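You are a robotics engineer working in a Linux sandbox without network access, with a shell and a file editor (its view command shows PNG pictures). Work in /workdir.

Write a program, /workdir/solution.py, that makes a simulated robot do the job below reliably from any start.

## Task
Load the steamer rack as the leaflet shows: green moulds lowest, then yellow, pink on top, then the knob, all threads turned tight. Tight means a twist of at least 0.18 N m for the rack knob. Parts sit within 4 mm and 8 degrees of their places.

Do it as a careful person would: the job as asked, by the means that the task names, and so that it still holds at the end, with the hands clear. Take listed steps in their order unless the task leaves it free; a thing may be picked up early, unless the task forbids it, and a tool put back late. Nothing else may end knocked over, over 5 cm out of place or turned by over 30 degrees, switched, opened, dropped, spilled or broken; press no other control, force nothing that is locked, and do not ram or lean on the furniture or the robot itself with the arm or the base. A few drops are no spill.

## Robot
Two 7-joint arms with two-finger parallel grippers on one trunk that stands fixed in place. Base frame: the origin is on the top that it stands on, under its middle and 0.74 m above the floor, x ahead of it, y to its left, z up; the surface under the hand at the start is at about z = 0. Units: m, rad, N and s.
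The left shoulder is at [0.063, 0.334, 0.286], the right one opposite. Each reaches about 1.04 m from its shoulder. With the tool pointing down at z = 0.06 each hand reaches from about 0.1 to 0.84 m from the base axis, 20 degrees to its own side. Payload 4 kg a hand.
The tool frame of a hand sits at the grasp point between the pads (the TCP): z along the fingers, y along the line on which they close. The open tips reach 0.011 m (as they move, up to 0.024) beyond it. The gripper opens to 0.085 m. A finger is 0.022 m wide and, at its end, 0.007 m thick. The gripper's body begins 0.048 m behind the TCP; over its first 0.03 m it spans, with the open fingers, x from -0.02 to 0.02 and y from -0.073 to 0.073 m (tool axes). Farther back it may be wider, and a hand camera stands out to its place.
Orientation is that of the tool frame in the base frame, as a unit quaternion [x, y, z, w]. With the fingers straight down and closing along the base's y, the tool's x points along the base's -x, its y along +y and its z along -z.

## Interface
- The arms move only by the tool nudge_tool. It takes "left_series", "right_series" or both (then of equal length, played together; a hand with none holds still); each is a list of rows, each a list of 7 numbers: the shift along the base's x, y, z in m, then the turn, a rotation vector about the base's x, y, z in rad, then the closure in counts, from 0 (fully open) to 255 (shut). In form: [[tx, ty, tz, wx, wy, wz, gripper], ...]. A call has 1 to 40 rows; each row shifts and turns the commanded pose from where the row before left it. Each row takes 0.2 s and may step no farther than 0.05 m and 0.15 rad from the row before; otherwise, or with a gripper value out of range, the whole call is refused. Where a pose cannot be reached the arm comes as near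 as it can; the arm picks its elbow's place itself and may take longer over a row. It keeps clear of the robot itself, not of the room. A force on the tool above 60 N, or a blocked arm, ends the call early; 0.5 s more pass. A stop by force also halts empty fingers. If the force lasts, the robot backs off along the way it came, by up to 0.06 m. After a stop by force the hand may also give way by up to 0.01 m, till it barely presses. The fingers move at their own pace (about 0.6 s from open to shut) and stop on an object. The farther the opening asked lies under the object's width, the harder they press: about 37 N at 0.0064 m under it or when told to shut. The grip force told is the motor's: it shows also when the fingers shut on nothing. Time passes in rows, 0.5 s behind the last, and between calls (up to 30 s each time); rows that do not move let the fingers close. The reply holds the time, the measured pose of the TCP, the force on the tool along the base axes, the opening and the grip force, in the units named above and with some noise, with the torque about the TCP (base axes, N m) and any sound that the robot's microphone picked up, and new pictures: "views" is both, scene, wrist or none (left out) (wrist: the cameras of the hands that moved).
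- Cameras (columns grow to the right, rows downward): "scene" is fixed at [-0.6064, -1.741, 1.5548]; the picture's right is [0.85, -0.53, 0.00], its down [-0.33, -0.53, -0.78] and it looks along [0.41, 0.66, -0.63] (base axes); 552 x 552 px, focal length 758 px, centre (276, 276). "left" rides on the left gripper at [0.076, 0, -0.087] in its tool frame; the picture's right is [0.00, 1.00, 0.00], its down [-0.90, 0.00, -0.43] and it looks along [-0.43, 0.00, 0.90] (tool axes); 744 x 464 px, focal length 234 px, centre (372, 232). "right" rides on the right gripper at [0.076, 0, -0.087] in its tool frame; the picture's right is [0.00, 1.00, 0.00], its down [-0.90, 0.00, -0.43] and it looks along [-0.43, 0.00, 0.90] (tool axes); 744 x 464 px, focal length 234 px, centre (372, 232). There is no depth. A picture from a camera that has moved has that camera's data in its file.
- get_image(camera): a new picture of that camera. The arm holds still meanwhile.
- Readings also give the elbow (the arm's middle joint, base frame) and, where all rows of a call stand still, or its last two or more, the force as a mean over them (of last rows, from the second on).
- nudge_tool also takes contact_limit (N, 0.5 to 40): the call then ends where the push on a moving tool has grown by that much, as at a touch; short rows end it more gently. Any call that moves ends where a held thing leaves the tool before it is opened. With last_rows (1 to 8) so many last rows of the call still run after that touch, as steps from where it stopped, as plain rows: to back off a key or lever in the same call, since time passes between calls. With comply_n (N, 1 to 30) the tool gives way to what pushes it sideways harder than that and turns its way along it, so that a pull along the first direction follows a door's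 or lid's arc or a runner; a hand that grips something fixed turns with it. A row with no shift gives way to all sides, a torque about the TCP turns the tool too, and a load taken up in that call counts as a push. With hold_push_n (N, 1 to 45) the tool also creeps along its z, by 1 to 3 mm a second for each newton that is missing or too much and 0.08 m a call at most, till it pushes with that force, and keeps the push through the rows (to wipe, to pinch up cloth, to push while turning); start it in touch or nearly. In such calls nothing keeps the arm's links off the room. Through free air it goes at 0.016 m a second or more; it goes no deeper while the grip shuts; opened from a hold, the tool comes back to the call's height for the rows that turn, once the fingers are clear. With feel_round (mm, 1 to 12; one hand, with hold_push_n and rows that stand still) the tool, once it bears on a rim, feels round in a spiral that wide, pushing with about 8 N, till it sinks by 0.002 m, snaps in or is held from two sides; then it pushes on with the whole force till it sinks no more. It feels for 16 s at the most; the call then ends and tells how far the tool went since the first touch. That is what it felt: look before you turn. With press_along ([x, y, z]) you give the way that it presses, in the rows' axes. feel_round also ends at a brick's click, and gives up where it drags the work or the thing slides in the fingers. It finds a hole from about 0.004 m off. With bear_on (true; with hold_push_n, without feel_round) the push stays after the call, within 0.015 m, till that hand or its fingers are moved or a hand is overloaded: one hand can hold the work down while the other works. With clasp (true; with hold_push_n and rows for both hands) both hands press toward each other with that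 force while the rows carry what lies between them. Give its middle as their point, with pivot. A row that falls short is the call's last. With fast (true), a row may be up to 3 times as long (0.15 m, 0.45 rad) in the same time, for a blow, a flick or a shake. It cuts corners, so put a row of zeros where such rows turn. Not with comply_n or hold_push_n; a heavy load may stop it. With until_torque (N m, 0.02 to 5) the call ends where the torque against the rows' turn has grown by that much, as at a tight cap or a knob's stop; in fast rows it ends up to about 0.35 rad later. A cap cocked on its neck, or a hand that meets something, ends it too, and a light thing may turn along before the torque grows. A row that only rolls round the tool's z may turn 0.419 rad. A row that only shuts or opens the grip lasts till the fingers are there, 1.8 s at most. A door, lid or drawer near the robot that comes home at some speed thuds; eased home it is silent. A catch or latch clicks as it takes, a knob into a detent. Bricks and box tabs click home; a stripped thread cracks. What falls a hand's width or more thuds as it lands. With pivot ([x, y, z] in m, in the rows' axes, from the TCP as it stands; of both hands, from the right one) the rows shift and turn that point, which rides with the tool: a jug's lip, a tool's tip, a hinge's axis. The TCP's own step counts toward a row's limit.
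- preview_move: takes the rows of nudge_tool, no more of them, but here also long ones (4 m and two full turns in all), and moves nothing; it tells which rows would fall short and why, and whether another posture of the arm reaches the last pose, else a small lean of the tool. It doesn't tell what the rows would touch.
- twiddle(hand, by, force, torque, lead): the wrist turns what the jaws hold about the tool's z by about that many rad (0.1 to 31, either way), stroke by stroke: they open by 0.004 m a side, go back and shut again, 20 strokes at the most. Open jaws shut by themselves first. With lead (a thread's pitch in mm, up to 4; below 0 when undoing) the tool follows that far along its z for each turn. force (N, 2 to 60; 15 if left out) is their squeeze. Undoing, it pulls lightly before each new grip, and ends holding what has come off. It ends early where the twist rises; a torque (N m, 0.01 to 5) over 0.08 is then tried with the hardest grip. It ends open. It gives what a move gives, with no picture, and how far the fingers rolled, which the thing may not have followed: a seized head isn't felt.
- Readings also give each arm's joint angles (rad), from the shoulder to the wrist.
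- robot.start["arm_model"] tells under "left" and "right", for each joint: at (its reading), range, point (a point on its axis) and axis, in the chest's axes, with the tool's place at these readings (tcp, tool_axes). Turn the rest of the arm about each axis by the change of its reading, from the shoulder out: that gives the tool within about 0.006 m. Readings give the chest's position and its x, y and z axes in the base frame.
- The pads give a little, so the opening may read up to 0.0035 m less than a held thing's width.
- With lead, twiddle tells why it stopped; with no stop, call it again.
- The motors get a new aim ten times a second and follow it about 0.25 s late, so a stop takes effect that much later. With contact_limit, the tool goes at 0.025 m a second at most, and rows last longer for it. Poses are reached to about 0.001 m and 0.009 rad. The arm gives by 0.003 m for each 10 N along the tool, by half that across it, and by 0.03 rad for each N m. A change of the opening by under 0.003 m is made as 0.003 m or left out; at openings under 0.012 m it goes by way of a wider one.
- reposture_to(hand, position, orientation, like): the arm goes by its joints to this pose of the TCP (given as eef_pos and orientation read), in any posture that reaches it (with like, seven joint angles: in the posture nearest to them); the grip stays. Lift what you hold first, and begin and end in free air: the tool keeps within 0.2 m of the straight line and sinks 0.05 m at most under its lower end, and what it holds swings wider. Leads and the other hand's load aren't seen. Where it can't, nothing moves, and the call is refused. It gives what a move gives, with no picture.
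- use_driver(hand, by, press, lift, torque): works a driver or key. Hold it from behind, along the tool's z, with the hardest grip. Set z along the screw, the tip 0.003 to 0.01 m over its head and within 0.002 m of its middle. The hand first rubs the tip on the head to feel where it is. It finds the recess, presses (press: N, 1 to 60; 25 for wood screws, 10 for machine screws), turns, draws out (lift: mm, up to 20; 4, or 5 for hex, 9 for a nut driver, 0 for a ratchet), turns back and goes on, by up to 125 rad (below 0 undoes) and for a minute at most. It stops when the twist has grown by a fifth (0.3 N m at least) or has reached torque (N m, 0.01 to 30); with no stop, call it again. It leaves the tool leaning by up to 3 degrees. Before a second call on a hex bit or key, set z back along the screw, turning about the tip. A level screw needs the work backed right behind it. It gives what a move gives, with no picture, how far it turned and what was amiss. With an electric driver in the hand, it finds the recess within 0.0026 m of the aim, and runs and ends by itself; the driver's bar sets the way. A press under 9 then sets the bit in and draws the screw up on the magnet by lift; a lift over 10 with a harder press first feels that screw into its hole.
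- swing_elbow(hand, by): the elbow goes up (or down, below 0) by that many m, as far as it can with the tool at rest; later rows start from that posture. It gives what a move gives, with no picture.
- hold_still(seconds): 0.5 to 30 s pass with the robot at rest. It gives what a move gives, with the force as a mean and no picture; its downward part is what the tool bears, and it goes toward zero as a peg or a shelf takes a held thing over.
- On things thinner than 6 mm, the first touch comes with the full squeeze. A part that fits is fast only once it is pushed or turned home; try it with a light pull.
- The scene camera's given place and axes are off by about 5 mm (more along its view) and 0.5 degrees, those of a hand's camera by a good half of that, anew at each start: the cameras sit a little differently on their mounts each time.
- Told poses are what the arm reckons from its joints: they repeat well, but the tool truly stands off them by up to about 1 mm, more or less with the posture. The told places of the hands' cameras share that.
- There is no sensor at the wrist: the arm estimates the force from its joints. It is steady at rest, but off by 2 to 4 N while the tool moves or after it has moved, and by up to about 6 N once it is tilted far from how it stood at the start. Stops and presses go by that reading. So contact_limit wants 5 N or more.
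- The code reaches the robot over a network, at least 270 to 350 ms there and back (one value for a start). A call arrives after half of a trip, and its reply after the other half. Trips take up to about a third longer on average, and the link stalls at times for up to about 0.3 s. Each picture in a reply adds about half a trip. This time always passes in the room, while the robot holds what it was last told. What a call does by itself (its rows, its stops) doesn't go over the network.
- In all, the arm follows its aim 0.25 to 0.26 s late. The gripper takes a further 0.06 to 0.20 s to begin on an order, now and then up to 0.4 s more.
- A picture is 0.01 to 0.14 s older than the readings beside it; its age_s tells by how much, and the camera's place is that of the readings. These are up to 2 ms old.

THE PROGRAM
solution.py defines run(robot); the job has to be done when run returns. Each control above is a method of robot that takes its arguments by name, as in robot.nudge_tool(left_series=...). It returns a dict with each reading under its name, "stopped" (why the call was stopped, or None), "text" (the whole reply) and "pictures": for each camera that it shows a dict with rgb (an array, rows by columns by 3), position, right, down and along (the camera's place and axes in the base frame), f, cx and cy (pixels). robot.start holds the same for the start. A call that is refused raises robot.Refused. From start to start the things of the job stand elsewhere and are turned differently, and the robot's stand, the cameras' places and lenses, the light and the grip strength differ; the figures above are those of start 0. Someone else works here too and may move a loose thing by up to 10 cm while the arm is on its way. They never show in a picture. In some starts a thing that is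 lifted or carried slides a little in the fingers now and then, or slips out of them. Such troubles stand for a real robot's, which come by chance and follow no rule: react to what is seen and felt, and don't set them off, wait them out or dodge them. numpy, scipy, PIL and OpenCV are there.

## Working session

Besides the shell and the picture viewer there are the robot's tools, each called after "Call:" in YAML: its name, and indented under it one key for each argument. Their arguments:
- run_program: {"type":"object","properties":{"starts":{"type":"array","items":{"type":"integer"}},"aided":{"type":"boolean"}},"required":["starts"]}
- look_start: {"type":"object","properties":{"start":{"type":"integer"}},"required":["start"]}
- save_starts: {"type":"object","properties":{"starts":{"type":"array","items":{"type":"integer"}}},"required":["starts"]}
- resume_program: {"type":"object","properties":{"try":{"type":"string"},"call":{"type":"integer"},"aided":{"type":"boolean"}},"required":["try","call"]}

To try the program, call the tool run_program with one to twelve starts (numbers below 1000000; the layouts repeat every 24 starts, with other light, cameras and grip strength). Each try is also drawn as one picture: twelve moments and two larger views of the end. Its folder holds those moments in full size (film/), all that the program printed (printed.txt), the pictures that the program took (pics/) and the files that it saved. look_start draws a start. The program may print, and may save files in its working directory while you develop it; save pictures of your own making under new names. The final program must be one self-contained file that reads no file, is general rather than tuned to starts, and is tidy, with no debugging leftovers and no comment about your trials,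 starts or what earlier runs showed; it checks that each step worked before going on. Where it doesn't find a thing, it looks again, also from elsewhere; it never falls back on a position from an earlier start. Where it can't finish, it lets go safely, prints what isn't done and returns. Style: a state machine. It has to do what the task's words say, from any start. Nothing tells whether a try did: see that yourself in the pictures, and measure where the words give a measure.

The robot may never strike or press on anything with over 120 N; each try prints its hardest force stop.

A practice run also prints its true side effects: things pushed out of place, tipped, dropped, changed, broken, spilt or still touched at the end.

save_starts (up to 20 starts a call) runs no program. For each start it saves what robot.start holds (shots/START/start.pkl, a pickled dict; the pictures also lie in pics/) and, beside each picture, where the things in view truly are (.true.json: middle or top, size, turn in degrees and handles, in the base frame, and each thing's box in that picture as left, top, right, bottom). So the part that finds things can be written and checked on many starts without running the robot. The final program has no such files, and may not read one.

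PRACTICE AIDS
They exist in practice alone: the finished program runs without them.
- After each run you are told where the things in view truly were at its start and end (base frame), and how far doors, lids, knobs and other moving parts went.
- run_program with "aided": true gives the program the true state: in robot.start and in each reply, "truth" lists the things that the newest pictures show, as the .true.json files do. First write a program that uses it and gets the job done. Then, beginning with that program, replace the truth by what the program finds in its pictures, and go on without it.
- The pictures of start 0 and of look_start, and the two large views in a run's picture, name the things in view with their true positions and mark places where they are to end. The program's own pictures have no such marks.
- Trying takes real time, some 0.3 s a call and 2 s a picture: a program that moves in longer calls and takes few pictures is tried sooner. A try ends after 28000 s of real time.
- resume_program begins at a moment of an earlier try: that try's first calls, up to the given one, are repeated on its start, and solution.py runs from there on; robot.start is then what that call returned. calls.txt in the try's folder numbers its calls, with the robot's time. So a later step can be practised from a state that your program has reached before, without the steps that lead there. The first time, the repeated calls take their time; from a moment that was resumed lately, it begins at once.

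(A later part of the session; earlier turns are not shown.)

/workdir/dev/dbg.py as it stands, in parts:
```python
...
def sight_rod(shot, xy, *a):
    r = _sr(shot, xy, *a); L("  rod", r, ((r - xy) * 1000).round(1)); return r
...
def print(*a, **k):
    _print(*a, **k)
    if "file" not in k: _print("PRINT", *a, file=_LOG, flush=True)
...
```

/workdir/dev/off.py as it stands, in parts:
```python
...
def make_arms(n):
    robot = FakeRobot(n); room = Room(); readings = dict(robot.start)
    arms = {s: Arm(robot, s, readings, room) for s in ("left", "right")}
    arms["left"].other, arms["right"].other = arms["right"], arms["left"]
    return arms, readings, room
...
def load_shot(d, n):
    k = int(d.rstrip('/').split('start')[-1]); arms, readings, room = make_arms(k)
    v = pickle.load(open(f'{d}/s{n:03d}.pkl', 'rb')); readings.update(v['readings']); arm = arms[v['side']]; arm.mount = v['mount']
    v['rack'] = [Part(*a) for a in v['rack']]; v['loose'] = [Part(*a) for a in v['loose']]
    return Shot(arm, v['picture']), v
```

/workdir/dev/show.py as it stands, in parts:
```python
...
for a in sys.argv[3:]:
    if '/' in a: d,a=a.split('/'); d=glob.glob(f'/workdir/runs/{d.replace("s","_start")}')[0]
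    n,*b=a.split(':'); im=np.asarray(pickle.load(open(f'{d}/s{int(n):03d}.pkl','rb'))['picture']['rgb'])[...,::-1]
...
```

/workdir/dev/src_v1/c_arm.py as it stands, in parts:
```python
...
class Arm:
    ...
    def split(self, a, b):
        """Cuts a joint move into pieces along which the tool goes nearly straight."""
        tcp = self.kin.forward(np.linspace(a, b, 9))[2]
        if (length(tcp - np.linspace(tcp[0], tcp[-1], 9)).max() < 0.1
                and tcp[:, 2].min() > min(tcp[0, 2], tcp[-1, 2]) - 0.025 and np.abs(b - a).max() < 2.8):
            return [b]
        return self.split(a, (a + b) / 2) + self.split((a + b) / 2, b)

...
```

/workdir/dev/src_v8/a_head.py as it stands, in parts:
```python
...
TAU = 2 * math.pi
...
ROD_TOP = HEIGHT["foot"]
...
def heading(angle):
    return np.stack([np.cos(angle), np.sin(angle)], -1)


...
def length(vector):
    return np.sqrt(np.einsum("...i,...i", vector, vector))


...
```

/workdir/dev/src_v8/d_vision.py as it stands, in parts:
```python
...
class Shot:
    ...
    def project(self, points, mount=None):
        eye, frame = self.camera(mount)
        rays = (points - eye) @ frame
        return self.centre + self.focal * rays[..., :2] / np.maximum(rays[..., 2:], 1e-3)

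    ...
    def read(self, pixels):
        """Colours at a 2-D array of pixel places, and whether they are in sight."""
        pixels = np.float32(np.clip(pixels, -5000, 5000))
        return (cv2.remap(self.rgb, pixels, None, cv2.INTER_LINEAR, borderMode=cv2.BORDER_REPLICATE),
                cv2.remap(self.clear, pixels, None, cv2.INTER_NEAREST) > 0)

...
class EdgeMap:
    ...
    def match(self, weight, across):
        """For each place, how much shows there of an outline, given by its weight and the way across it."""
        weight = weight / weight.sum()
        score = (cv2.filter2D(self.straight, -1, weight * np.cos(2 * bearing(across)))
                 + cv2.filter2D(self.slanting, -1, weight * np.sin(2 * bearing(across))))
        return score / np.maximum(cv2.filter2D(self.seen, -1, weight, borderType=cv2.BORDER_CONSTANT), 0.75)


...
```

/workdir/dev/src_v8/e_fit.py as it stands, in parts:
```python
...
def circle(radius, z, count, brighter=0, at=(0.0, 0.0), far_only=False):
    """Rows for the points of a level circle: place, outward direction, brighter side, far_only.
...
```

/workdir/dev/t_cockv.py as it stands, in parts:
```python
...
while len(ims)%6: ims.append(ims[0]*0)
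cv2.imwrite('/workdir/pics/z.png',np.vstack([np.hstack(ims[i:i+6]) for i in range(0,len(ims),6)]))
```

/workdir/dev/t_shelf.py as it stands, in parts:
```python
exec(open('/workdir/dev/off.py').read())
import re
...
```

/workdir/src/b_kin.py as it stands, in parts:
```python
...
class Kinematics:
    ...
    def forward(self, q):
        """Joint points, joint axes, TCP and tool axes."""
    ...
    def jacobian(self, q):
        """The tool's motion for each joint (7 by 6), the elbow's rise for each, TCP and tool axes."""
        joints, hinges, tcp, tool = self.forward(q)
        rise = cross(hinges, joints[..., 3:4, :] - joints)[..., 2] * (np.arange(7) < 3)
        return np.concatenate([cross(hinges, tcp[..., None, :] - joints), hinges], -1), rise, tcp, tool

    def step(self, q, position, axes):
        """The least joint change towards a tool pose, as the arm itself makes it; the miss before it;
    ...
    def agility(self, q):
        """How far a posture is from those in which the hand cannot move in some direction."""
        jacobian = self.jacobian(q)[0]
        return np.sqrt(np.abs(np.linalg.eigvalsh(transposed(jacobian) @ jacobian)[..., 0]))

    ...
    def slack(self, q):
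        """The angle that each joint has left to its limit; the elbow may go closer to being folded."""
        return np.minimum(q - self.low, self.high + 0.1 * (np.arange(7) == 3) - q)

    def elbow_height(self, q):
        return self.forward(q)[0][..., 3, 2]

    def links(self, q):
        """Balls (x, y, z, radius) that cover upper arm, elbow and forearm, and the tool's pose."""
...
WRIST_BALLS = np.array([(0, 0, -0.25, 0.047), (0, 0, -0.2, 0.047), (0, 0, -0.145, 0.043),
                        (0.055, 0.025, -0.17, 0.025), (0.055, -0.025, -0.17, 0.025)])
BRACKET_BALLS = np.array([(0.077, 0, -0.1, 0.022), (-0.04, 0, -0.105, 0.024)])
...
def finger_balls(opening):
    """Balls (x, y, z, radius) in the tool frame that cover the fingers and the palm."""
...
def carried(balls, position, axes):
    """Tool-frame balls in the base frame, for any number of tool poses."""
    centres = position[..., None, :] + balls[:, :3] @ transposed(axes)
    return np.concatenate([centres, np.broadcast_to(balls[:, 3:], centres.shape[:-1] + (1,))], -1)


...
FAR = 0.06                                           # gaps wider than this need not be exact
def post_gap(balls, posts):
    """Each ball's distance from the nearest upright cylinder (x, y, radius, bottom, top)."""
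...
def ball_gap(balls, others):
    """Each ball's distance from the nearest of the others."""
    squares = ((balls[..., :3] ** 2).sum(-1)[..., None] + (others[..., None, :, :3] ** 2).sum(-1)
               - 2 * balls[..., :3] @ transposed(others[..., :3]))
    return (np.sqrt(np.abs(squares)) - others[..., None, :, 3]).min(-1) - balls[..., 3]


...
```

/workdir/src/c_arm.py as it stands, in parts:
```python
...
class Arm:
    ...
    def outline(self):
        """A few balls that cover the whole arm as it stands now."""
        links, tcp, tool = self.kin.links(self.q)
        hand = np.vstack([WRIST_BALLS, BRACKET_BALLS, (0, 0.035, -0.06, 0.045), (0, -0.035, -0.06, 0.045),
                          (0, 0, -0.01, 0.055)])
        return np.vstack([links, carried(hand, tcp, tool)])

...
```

```bash
cd /workdir; export OMP_NUM_THREADS=1; grep "rod \[\|  plan \|^== align" runs/041_start212/log.txt | grep -B2 "rod" | cut -c1-120 | grep -v "^==\|^--"; awk '/== align \(rack 10\)/{getline; print $3}' runs/041_start212/log.txt | tr '\n' ' '; cat > dev/t_rodv.py <<'E'
exec(open('/workdir/dev/off.py').read())
ims=[]
for a in sys.argv[1:]:
    if '/' in a: d,a=a.split('/'); d=glob.glob(f'/workdir/runs/{d.replace("s","_start")}')[0]
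    shot,v=load_shot(d,int(a)); im=np.asarray(v['picture']['rgb'])[...,::-1]; S=7
    p=shot.project(np.r_[v['foot'],ROD_TOP]); c=cv2.resize(cv2.getRectSubPix(im,(56,56),(float(p[0]),float(p[1]))),None,fx=S,fy=S,interpolation=cv2.INTER_CUBIC)
    def mark(xy,col,r=.0036):
        o=(shot.project(np.c_[xy+r*heading(np.arange(12)*TAU/12),np.full(12,ROD_TOP)])-p+28)*S
        for q in o: cv2.circle(c,tuple(np.int32(q)),1,col,-1)
    mark(sight_rod(shot,v['foot']),(0,0,255)); mark(v['foot'],(255,0,0))
    cv2.putText(c,f"{d.split('start')[1]}/{a}",(3,14),0,.5,(255,255,0)); ims.append(c)
while len(ims)%4: ims.append(ims[0]*0)
cv2.imwrite('/workdir/pics/z.png',np.vstack([np.hstack(ims[i:i+4]) for i in range(0,len(ims),4)]))
E
rm -f pics/z.png; python dev/t_rodv.py 041s212/$(awk '/== align \(rack (0|4|5|9|10)\)/{getline; if ($2=="shot") print substr($3,2)+0}' runs/041_start212/log.txt | tr '\n' ' ')
```

```text
  plan left plate [0.2604 0.2024] -> [0.2634 0.0054] az -105->-105 tilt 38 cost 2.15 legs 3 cpu 3.0
  rod [0.2629 0.0055] [-0.8  0.2]
  plan left spacer [0.3969 0.385 ] -> [0.2629 0.0055] az -30->-90 tilt 38 cost 2.46 legs 3 cpu 2.1
  rod [0.2629 0.0056] [0.  0.1]
  plan left plate [0.4017 0.2847] -> [0.2629 0.0056] az -105->-113 tilt 38 cost 2.48 legs 3 cpu 1.6
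  rod [0.2627 0.0052] [-0.2 -0.4]
  plan left spacer [0.2816 0.5093] -> [0.2627 0.0052] az -60->-165 tilt 38 cost 2.97 legs 3 cpu 1.7
  rod [0.2642 0.0059] [1.5 0.7]
  plan left plate [0.2604 0.3666] -> [0.2642 0.0059] az -60->-191 tilt 38 cost 2.35 legs 3 cpu 3.3
  rod [0.2658 0.0037] [ 1.6 -2.2]
  plan left plate [0.2617 0.3641] -> [0.2676 0.0037] az -60->-71 tilt 38 cost 3.58 legs 8 cpu 3.7
  rod [0.2692 0.0013] [ 1.8 -1.8]
  plan left plate [0.2617 0.3643] -> [0.269  0.0019] az -30->-156 tilt 38 cost 3.63 legs 8 cpu 3.7
  rod [0.2711 0.0028] [2.6 1.4]
  plan left plate [0.2648 0.3619] -> [0.272  0.0034] az 15->-105 tilt 38 cost 2.39 legs 2 cpu 1.5
  rod [0.271  0.0023] [-0.3 -0.3]
  rod [0.2705 0.001 ] [-0.7 -1.2]
  plan left plate [0.2656 0.3596] -> [0.271  0.0018] az -75->-195 tilt 38 cost 4.41 legs 7 cpu 4.9
  rod [0.2701 0.0021] [0.4 0.4]
  rod [0.2689 0.0009] [-1.  -1.4]
  plan left plate [0.2668 0.3566] -> [0.2703 0.0008] az -30->-150 tilt 38 cost 4.55 legs 8 cpu 5.3
  rod [0.2706 0.0018] [1.2 1.5]
  plan left plate [0.2689 0.355 ] -> [0.2718 0.0023] az -75->-74 tilt 38 cost 4.84 legs 7 cpu 5.0
  rod [0.2712 0.0023] [-0.2  0.5]
s064 s068 s072 s077 s078 s082 s083 s087 s091 
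```

View /workdir/pics/z.png

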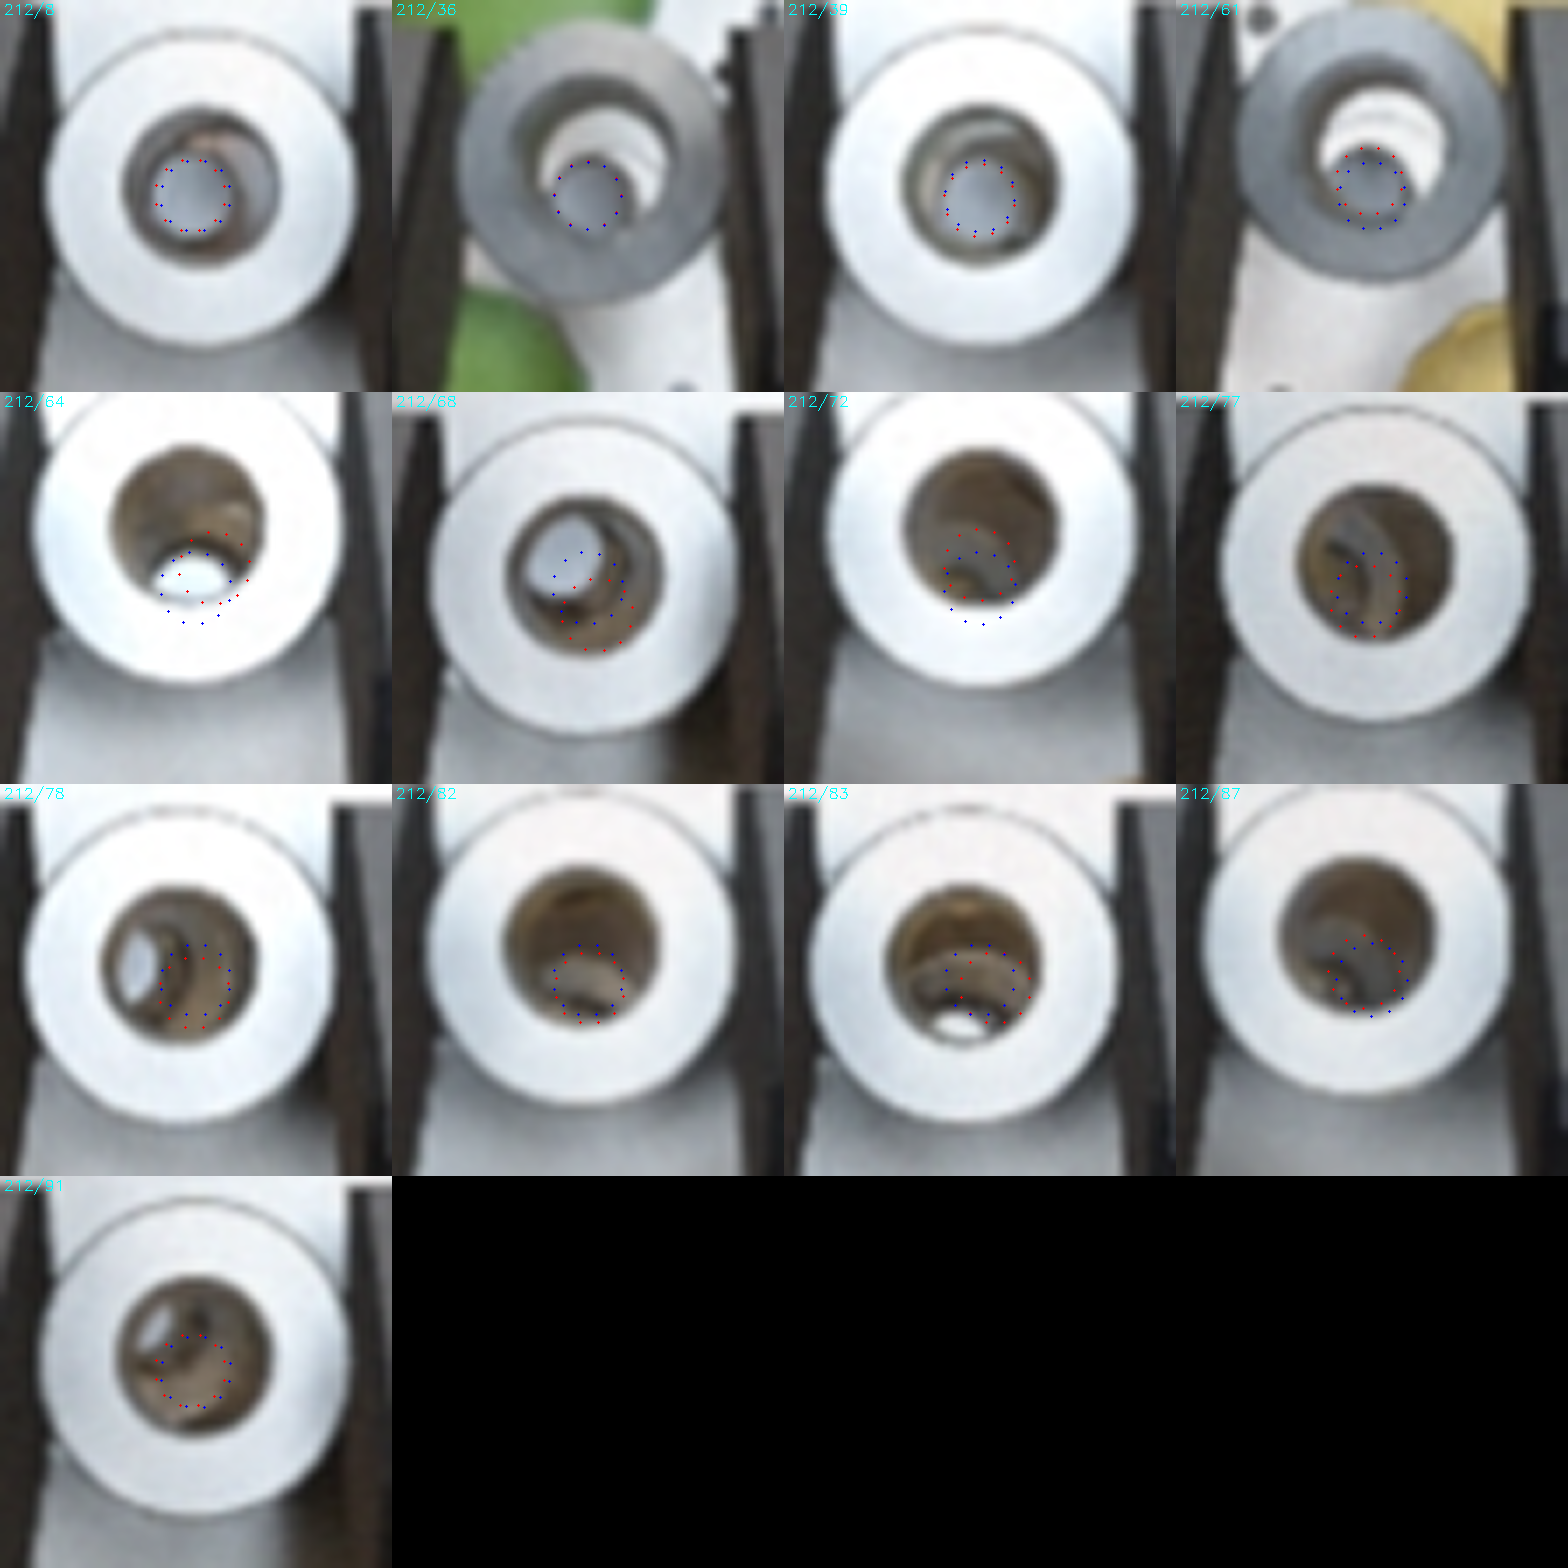

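```bash
cd /workdir; export OMP_NUM_THREADS=1; grep "#49[6-9] \|#50[0-2] " runs/041_start216/log.txt | cut -c1-700; cat > dev/t_swing.py <<'E'
exec(open('/workdir/dev/off.py').read())
import re
arms,readings,room=make_arms(0); R=[]
for f in sorted(glob.glob('/workdir/runs/0[2-9]*/log.txt')):
    prev={}
    for l in open(f):
        m=re.match(r"  #(\d+) t\S+ ([lr]) (.*) q \[([^\]]*)\] stop (.*)",l)
        if not m: continue
        side={'l':'left','r':'right'}[m[2]]; q=np.array(m[4].split(),float); b=re.match(r"other \{'by': ([-\d.e]+)\}",m[3])
        if b and side in prev:
            kin=arms[side].kin; q0=prev[side]; _,_,pos,ax=kin.forward(q0); lift=kin.step(q0,pos,ax)[2]; by=float(b[1]); free=lift/length(lift)*np.sign(by)
            R.append((f.split('/')[-2],int(m[1]),side,by,kin.elbow_height(q)-kin.elbow_height(q0),length(lift),(q-q0)@free,q0,q,m[5][:60]))
        prev[side]=q
print(len(R))
for r in R:
    if r[6]<.03 or abs(r[4]-r[3])>.02: print(r[0],r[1],r[2][0],'by %.3f got %.3f rate %.3f along %.2f'%r[3:7],r[7],r[8],r[9])
d=np.array([r[3:7] for r in R]); print(np.histogram(d[d[:,0]<0,2],[0,.02,.025,.03,.035,.04,.05,.07,1]))
E
python dev/t_swing.py | cut -c1-250
```

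```text
  #496 shot s101 right
  #497 t1203.7 r 1 {} pos [ 0.4065 -0.0429  0.2324] F [-1.5, -0.6, 1.6] M [0.02, -0.26, -0.04] open 0.0685 grip 0.1 q [ 1.02  0.52  0.77  1.58 -0.58  1.36  2.3 ] stop None 
  #498 t1207.4 r other {'by': -0.08680493426044145} pos [ 0.4069 -0.0426  0.2324] F [-1.4, 1.1, 0.8] M [-0.18, -0.34, 0.01] open 0.0685 grip 0.0 q [ 0.14  0.52 -0.6   1.54  0.05  1.2   1.72] stop stopped (right hand): the arm was blocked (upper arm on something outside); the commanded pose is now the measured one ['right hand out of reach, approached as far as the arm can: row 1', 'the right upper arm leant on something, up to 25 N', 'stops so far: 1', 'stopped (right hand): the arm was blocked (upper arm on something outside); the commanded pose is now the measured one']
  #499 t1213.3 r 1 {} pos [ 0.4066 -0.0425  0.2324] F [-1.2, 1.4, 0.9] M [-0.27, -0.26, -0.12] open 0.0536 grip 0.1 q [ 0.15  0.52 -0.6   1.54  0.04  1.2   1.72] stop None ['the right upper arm leant on something, up to 4 N', 'stops so far: 1']
  #500 t1216.1 r 9 {} pos [ 0.3708 -0.1403  0.1766] F [-1.7, 0.8, 0.0] M [-0.28, -0.1, -0.01] open 0.0536 grip 0.0 q [-0.38  0.39 -0.63  2.11 -0.45  0.72  1.85] stop None ['stops so far: 1']
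  #501 t1219.2 r other {'by': -0.08335234166156857} pos [ 0.3708 -0.14    0.1766] F [-1.5, 0.3, 0.5] M [-0.13, -0.27, 0.08] open 0.0536 grip 0.1 q [-0.76  0.76 -1.35  2.1   0.38  0.69  1.  ] stop None ['stops so far: 1']
  #502 t1224.8 r 23 {} pos [ 0.2548 -0.2975  0.2526] F [-2.0, -0.5, 1.5] M [0.0, -0.15, -0.01] open 0.0536 grip 0.0 q [-1.45  0.27 -2.2   2.22  0.48  1.26  0.88] stop None ['stops so far: 1']
2119
024_start44 139 r by 0.141 got 0.003 rate 0.164 along 0.02 [-2.34  0.93 -1.9   2.08  0.87  1.5  -0.35] [-2.34  0.92 -1.89  2.08  0.86  1.49 -0.34] None 
024_start45 293 r by -0.055 got -0.006 rate 0.140 along 0.04 [ 0.87  0.71  1.92  2.15 -0.78  1.31  1.29] [ 0.87  0.73  1.93  2.15 -0.79  1.33  1.31] None 
029_start59 182 r by -0.077 got -0.005 rate 0.124 along 0.04 [-0.79  0.71 -1.63  1.94  0.56  1.26  1.22] [-0.79  0.73 -1.64  1.94  0.58  1.27  1.2 ] None 
029_start59 183 r by -0.078 got 0.000 rate 0.128 along 0.00 [-0.79  0.73 -1.64  1.94  0.58  1.27  1.2 ] [-0.79  0.73 -1.64  1.94  0.58  1.27  1.2 ] None 
029_start67 20 l by -0.018 got 0.000 rate 0.018 along 0.02 [-0.29  0.64 -0.22  2.19 -0.57  0.81  2.68] [-0.3   0.64 -0.23  2.18 -0.56  0.81  2.67] None 
029_start67 227 r by -0.071 got 0.000 rate 0.032 along 0.04 [-0.28  0.62 -0.42  2.29 -0.03  0.92  2.75] [-0.3   0.62 -0.44  2.29 -0.02  0.92  2.73] None 
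029_start67 228 r by -0.074 got -0.002 rate 0.033 along 0.01 [-0.3   0.62 -0.44  2.29 -0.02  0.92  2.73] [-0.3   0.63 -0.45  2.29 -0.02  0.92  2.73] None 
034_start20 41 l by -0.045 got -0.011 rate 0.024 along 0.36 [ 0.86  0.4   0.7   1.64 -0.18  1.25 -2.08] [ 1.02  0.46  0.96  1.64 -0.29  1.28 -1.95] None 
039_start200 137 r by 0.195 got 0.004 rate 0.208 along 0.02 [ 1.56  1.25  1.57  2.34 -0.63  1.42 -1.74] [ 1.56  1.24  1.56  2.34 -0.63  1.4  -1.75] None 
039_start200 140 r by 0.191 got 0.000 rate 0.206 along 0.00 [ 1.56  1.24  1.56  2.34 -0.63  1.4  -1.75] [ 1.56  1.24  1.56  2.34 -0.63  1.4  -1.75] None 
040_start54 385 l by 0.054 got 0.003 rate 0.161 along 0.02 [ 1.19  0.96  1.81  1.75 -0.85  1.59 -0.9 ] [ 1.19  0.95  1.8   1.75 -0.84  1.59 -0.91] None ['hardest press of base, trunk or arm so far: 46 N', 's
041_start213 544 r by -0.041 got -0.005 rate 0.099 along 0.06 [-1.38  0.62 -1.94  2.25  0.51  1.    0.44] [-1.36  0.64 -1.94  2.25  0.53  1.02  0.4 ] None 
041_start215 302 r by 0.093 got 0.003 rate 0.124 along 0.01 [-1.87  0.9  -2.3   2.19  0.68  1.55 -0.62] [-1.87  0.89 -2.3   2.19  0.68  1.54 -0.61] None 
041_start216 498 r by -0.087 got 0.004 rate 0.039 along -1.80 [ 1.02  0.52  0.77  1.58 -0.58  1.36  2.3 ] [ 0.14  0.52 -0.6   1.54  0.05  1.2   1.72] stopped (right hand): the arm was blocked (upper arm on some
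041_start217 385 l by 0.017 got -0.000 rate 0.051 along 0.03 [ 0.64  1.07 -0.57  0.89 -0.1   1.61  2.07] [ 0.64  1.07 -0.55  0.89 -0.12  1.61  2.08] None 
041_start217 406 l by -0.035 got 0.000 rate 0.049 along 0.03 [ 0.64  1.07 -0.55  0.89 -0.12  1.61  2.08] [ 0.64  1.07 -0.57  0.89 -0.1   1.61  2.07] None 
(array([ 56, 171, 100,  55,  42,  99, 128, 487]), array([0.   , 0.02 , 0.025, 0.03 , 0.035, 0.04 , 0.05 , 0.07 , 1.   ]))
```

```bash
cd /workdir; export OMP_NUM_THREADS=1; cat > dev/t_swing2.py <<'E'
exec(open('/workdir/dev/off.py').read())
import re
arms,readings,room=make_arms(0); R=[]
for f in sorted(glob.glob('/workdir/runs/0[2-9]*/log.txt')):
    prev={}
    for l in open(f):
        m=re.match(r"  #(\d+) t\S+ ([lr]) (.*) q \[([^\]]*)\] stop (.*)",l)
        if not m: continue
        side={'l':'left','r':'right'}[m[2]]; q=np.array(m[4].split(),float); b=re.match(r"other \{'by': ([-\d.e]+)\}",m[3])
        if b and len(prev)==2:
            a=arms[side]; kin=a.kin; q0=prev[side]; by=float(b[1]); got=kin.elbow_height(q)-kin.elbow_height(q0)
            for s in prev: readings[s+'_joint angles']=prev[s]
            _,_,pos,ax=kin.forward(q0); T=[q0]
            while len(T)<60 and abs(kin.elbow_height(T[-1])-kin.elbow_height(q0))<abs(by)-.003:
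                x,_,lift=kin.step(T[-1],pos,ax); T.append(x+.06*lift/length(lift)*np.sign(by))
            T=np.array(T); links,tcp,tool=kin.links(T); W=carried(WRIST_BALLS,tcp,tool); B=np.concatenate([links,W],-2); H=carried(np.vstack([BRACKET_BALLS,finger_balls(.06)]),tcp,tool)
            old=FAR; g=dict(other=ball_gap(B,a.other.outline()).min(1),mast=post_gap(B,room.MAST).min(1),col=post_gap(B[:,3:],[a.column,a.housing,a.other.column,a.other.housing]).min(1),hcol=post_gap(H,[a.column,a.housing,*room.MAST]).min(1),self=ball_gap(W,links[:,:3]).min(1),slack=kin.slack(T).min(1),agi=kin.agility(T))
            R.append((f.split('/')[-2],int(m[1]),side,by,got,g))
        prev[side]=q
for r in R:
    if abs(r[4]-r[3])>.017: print(r[0],r[1],r[2][0],'by %.3f got %.3f'%r[3:5],{k:(v[[0,min(2,len(v)-1)]].round(3).tolist(),float(v.min().round(3))) for k,v in r[5].items()})
ok=[r for r in R if abs(r[4]-r[3])<.01]
for k in R[0][5]: print(k,np.percentile([r[5][k].min() for r in ok],[0,.2,1,3,10]))
E
python dev/t_swing2.py | cut -c1-330
```

```text
024_start44 139 r by 0.141 got 0.003 {'other': ([0.664, 0.656], 0.596), 'mast': ([0.06, 0.06], 0.06), 'col': ([0.06, 0.06], 0.06), 'hcol': ([0.06, 0.06], 0.06), 'self': ([0.159, 0.162], 0.159), 'slack': ([0.542, 0.551], 0.542), 'agi': ([0.196, 0.188], 0.098)}
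024_start45 293 r by -0.055 got -0.006 {'other': ([0.302, 0.293], 0.281), 'mast': ([0.06, 0.06], 0.06), 'col': ([0.06, 0.06], 0.06), 'hcol': ([0.06, 0.06], 0.06), 'self': ([0.167, 0.164], 0.157), 'slack': ([0.481, 0.481], 0.481), 'agi': ([0.156, 0.167], 0.156)}
029_start59 182 r by -0.077 got -0.005 {'other': ([0.387, 0.387], 0.387), 'mast': ([0.06, 0.06], 0.06), 'col': ([0.06, 0.06], 0.06), 'hcol': ([0.06, 0.06], 0.06), 'self': ([0.194, 0.193], 0.185), 'slack': ([0.691, 0.691], 0.576), 'agi': ([0.182, 0.193], 0.182)}
029_start59 183 r by -0.078 got 0.000 {'other': ([0.388, 0.388], 0.388), 'mast': ([0.06, 0.06], 0.06), 'col': ([0.06, 0.06], 0.06), 'hcol': ([0.06, 0.06], 0.06), 'self': ([0.194, 0.192], 0.184), 'slack': ([0.691, 0.691], 0.56), 'agi': ([0.186, 0.197], 0.186)}
029_start67 20 l by -0.018 got 0.000 {'other': ([0.677, 0.682], 0.677), 'mast': ([0.06, 0.06], 0.06), 'col': ([0.06, 0.06], 0.06), 'hcol': ([0.06, 0.06], 0.06), 'self': ([0.173, 0.173], 0.173), 'slack': ([0.374, 0.428], 0.374), 'agi': ([0.177, 0.18], 0.177)}
029_start67 227 r by -0.071 got 0.000 {'other': ([0.574, 0.574], 0.574), 'mast': ([0.06, 0.06], 0.06), 'col': ([0.06, 0.06], 0.06), 'hcol': ([0.038, 0.038], 0.038), 'self': ([0.113, 0.113], 0.111), 'slack': ([0.304, 0.343], 0.304), 'agi': ([0.185, 0.183], 0.167)}
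029_start67 228 r by -0.074 got -0.002 {'other': ([0.575, 0.575], 0.575), 'mast': ([0.06, 0.06], 0.06), 'col': ([0.06, 0.06], 0.06), 'hcol': ([0.038, 0.038], 0.038), 'self': ([0.113, 0.113], 0.111), 'slack': ([0.324, 0.343], 0.324), 'agi': ([0.184, 0.182], 0.166)}
034_start20 41 l by -0.045 got -0.011 {'other': ([0.571, 0.559], 0.464), 'mast': ([0.06, 0.06], 0.06), 'col': ([0.06, 0.06], 0.06), 'hcol': ([0.06, 0.06], 0.06), 'self': ([0.228, 0.227], 0.222), 'slack': ([0.792, 0.784], 0.662), 'agi': ([0.183, 0.18], 0.171)}
039_start200 137 r by 0.195 got 0.004 {'other': ([0.162, 0.168], 0.162), 'mast': ([0.021, 0.027], 0.021), 'col': ([0.06, 0.06], 0.06), 'hcol': ([0.016, 0.016], 0.016), 'self': ([0.07, 0.074], 0.07), 'slack': ([0.291, 0.291], 0.291), 'agi': ([0.18, 0.177], 0.161)}
039_start200 140 r by 0.191 got 0.000 {'other': ([0.163, 0.169], 0.163), 'mast': ([0.021, 0.028], 0.021), 'col': ([0.06, 0.06], 0.06), 'hcol': ([0.017, 0.017], 0.017), 'self': ([0.073, 0.076], 0.073), 'slack': ([0.291, 0.291], 0.291), 'agi': ([0.179, 0.176], 0.16)}
040_start54 385 l by 0.054 got 0.003 {'other': ([0.396, 0.402], 0.396), 'mast': ([0.06, 0.06], 0.06), 'col': ([0.06, 0.06], 0.06), 'hcol': ([0.06, 0.06], 0.06), 'self': ([0.205, 0.208], 0.205), 'slack': ([0.452, 0.51], 0.452), 'agi': ([0.198, 0.195], 0.189)}
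040_start89 41 l by 0.026 got 0.009 {'other': ([0.324, 0.337], 0.324), 'mast': ([0.037, 0.048], 0.037), 'col': ([0.06, 0.06], 0.06), 'hcol': ([0.06, 0.06], 0.06), 'self': ([0.152, 0.15], 0.145), 'slack': ([0.481, 0.479], 0.476), 'agi': ([0.2, 0.2], 0.199)}
041_start213 544 r by -0.041 got -0.005 {'other': ([0.452, 0.452], 0.452), 'mast': ([0.06, 0.06], 0.06), 'col': ([0.06, 0.06], 0.06), 'hcol': ([0.06, 0.06], 0.06), 'self': ([0.142, 0.141], 0.138), 'slack': ([0.381, 0.381], 0.38), 'agi': ([0.129, 0.136], 0.129)}
041_start215 302 r by 0.093 got 0.003 {'other': ([0.698, 0.693], 0.635), 'mast': ([0.06, 0.06], 0.06), 'col': ([0.06, 0.06], 0.06), 'hcol': ([0.06, 0.06], 0.06), 'self': ([0.113, 0.118], 0.113), 'slack': ([0.441, 0.441], 0.441), 'agi': ([0.18, 0.175], 0.139)}
041_start216 498 r by -0.087 got 0.004 {'other': ([0.243, 0.242], 0.216), 'mast': ([0.06, 0.06], 0.06), 'col': ([0.06, 0.06], 0.06), 'hcol': ([0.06, 0.06], 0.06), 'self': ([0.229, 0.227], 0.18), 'slack': ([0.682, 0.656], 0.314), 'agi': ([0.182, 0.18], 0.177)}
041_start217 406 l by -0.035 got 0.000 {'other': ([0.089, 0.089], 0.089), 'mast': ([0.06, 0.06], 0.06), 'col': ([0.06, 0.06], 0.06), 'hcol': ([0.06, 0.06], 0.06), 'self': ([0.245, 0.247], 0.245), 'slack': ([0.432, 0.436], 0.429), 'agi': ([0.121, 0.121], 0.12)}
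other [0.    0.006 0.037 0.077 0.169]
mast [-0.04  -0.016 -0.006  0.009  0.032]
col [-0.004  0.035  0.049  0.06   0.06 ]
hcol [-0.003  0.001  0.017  0.038  0.06 ]
self [0.036 0.06  0.076 0.087 0.117]
slack [0.178 0.212 0.235 0.267 0.321]
agi [0.057 0.064 0.074 0.084 0.104]
```

```bash
cd /workdir; export OMP_NUM_THREADS=1; cat > dev/t_swing3.py <<'E'
exec(open('/workdir/dev/off.py').read())
import re
arms,readings,room=make_arms(0); R=[]
for f in sorted(glob.glob('/workdir/runs/0[2-9]*/log.txt')):
    prev={}
    for l in open(f):
        m=re.match(r"  #(\d+) t\S+ ([lr]) (.*) q \[([^\]]*)\] stop (.*)",l)
        if not m: continue
        side={'l':'left','r':'right'}[m[2]]; q=np.array(m[4].split(),float); b=re.match(r"other \{'by': ([-\d.e]+)\}",m[3])
        if b and len(prev)==2:
            a=arms[side]; kin=a.kin; q0=prev[side]; by=float(b[1]); got=kin.elbow_height(q)-kin.elbow_height(q0)
            _,_,pos,ax=kin.forward(q0); T=[q0]; N=[]; S=[]
            while len(T)<90 and abs(kin.elbow_height(T[-1])-kin.elbow_height(q0))<abs(by)-.003:
                x,_,lift=kin.step(T[-1],pos,ax); n=lift/length(lift)*np.sign(by); N.append(n); T.append(x+.04*n)
                S.append(np.sign(np.linalg.svd(kin.jacobian(x)[0].T)[2][-1]@n))
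            R.append((f.split('/')[-2],int(m[1]),side,by,got,np.array(N),np.array(S)))
        prev[side]=q
pickle.dump(R,open('/tmp/sw.pkl','wb'))
for r in R:
    if abs(r[4]-r[3])>.017: print(r[0],r[1],r[2][0],'by %.3f got %.3f'%r[3:5],r[5][0].round(2),r[5][-1].round(2),''.join('+' if s>0 else '-' for s in r[6]))
ok=[r for r in R if abs(r[4]-r[3])<.01]
print(len(ok),'crossing zero by joint',np.sum([np.sign(r[5][0])!=np.sign(r[5][-1]) for r in ok],0),'svd flips',sum(len(set(r[6]))>1 for r in ok))
for j in range(7): print(j,'start small',sum(abs(r[5][0][j])<.04 for r in ok))
E
python dev/t_swing3.py | cut -c1-330
```

```text
024_start44 139 r by 0.141 got 0.003 [-0.25 -0.49  0.37 -0.   -0.24 -0.52  0.48] [ 0.08 -0.41  0.48  0.   -0.46 -0.22  0.58] ++++++++++++++++++++++++++++++
024_start45 293 r by -0.055 got -0.006 [-0.23  0.5   0.31 -0.   -0.3   0.51  0.49] [-0.27  0.5   0.33 -0.   -0.22  0.57  0.44] +++++++++
029_start59 182 r by -0.077 got -0.005 [ 0.07  0.46 -0.43  0.    0.43  0.31 -0.56] [ 0.19  0.47 -0.41  0.    0.34  0.43 -0.51] -------------
029_start59 183 r by -0.078 got 0.000 [ 0.08  0.46 -0.43  0.    0.42  0.32 -0.56] [ 0.19  0.47 -0.42  0.    0.33  0.44 -0.51] -------------
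029_start67 20 l by -0.018 got 0.000 [-0.46  0.08 -0.63 -0.02  0.38 -0.21 -0.44] [-0.38  0.15 -0.55 -0.01  0.48 -0.14 -0.53] -------------
029_start67 227 r by -0.071 got 0.000 [-0.46  0.14 -0.63 -0.02  0.35 -0.01 -0.5 ] [-0.26  0.34 -0.52 -0.01  0.4   0.17 -0.59] --------------------------
029_start67 228 r by -0.074 got -0.002 [-0.45  0.15 -0.63 -0.02  0.35 -0.01 -0.5 ] [-0.25  0.35 -0.52 -0.01  0.4   0.18 -0.59] --------------------------
034_start20 41 l by -0.045 got -0.011 [ 0.48  0.13  0.74  0.02 -0.31  0.06  0.33] [ 0.21  0.35  0.64  0.01 -0.42  0.24  0.44] ++++++++++++++++++++++
039_start200 137 r by 0.195 got 0.004 [-0.03 -0.52 -0.47 -0.    0.13 -0.43 -0.55] [-0.38 -0.26 -0.62 -0.01  0.31 -0.15 -0.54] ----------------------------------
039_start200 140 r by 0.191 got 0.000 [-0.04 -0.52 -0.47 -0.    0.14 -0.43 -0.55] [-0.38 -0.25 -0.62 -0.01  0.32 -0.14 -0.54] ----------------------------------
040_start54 385 l by 0.054 got 0.003 [ 0.11 -0.47 -0.49  0.    0.36 -0.49 -0.4 ] [ 0.02 -0.45 -0.52  0.    0.4  -0.42 -0.44] ---------
040_start89 41 l by 0.026 got 0.009 [-0.34  0.27 -0.57  0.01  0.42  0.12 -0.54] [-0.42  0.21 -0.63  0.01  0.35  0.16 -0.48] ---------
041_start213 544 r by -0.041 got -0.005 [ 0.33  0.41 -0.16  0.    0.44  0.27 -0.66] [ 0.34  0.43 -0.21  0.    0.37  0.37 -0.62] ---------
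041_start215 302 r by 0.093 got 0.003 [-0.5  -0.38  0.2  -0.   -0.15 -0.43  0.6 ] [-0.57 -0.35 -0.02  0.   -0.31 -0.26  0.62] ++++++++++++++++++++++
041_start216 498 r by -0.087 got 0.004 [ 0.42  0.18  0.73  0.02 -0.33  0.21  0.32] [ 0.09  0.41  0.61  0.   -0.37  0.46  0.32] --------++++++++----------
041_start217 406 l by -0.035 got 0.000 [-0.22  0.14 -0.72 -0.02  0.56 -0.04 -0.32] [-0.16  0.2  -0.7  -0.01  0.58  0.05 -0.33] -------------
2016 crossing zero by joint [456   0  95 566   2 218   1] svd flips 99
0 start small 190
1 start small 1
2 start small 17
3 start small 2016
4 start small 6
5 start small 119
6 start small 1
```

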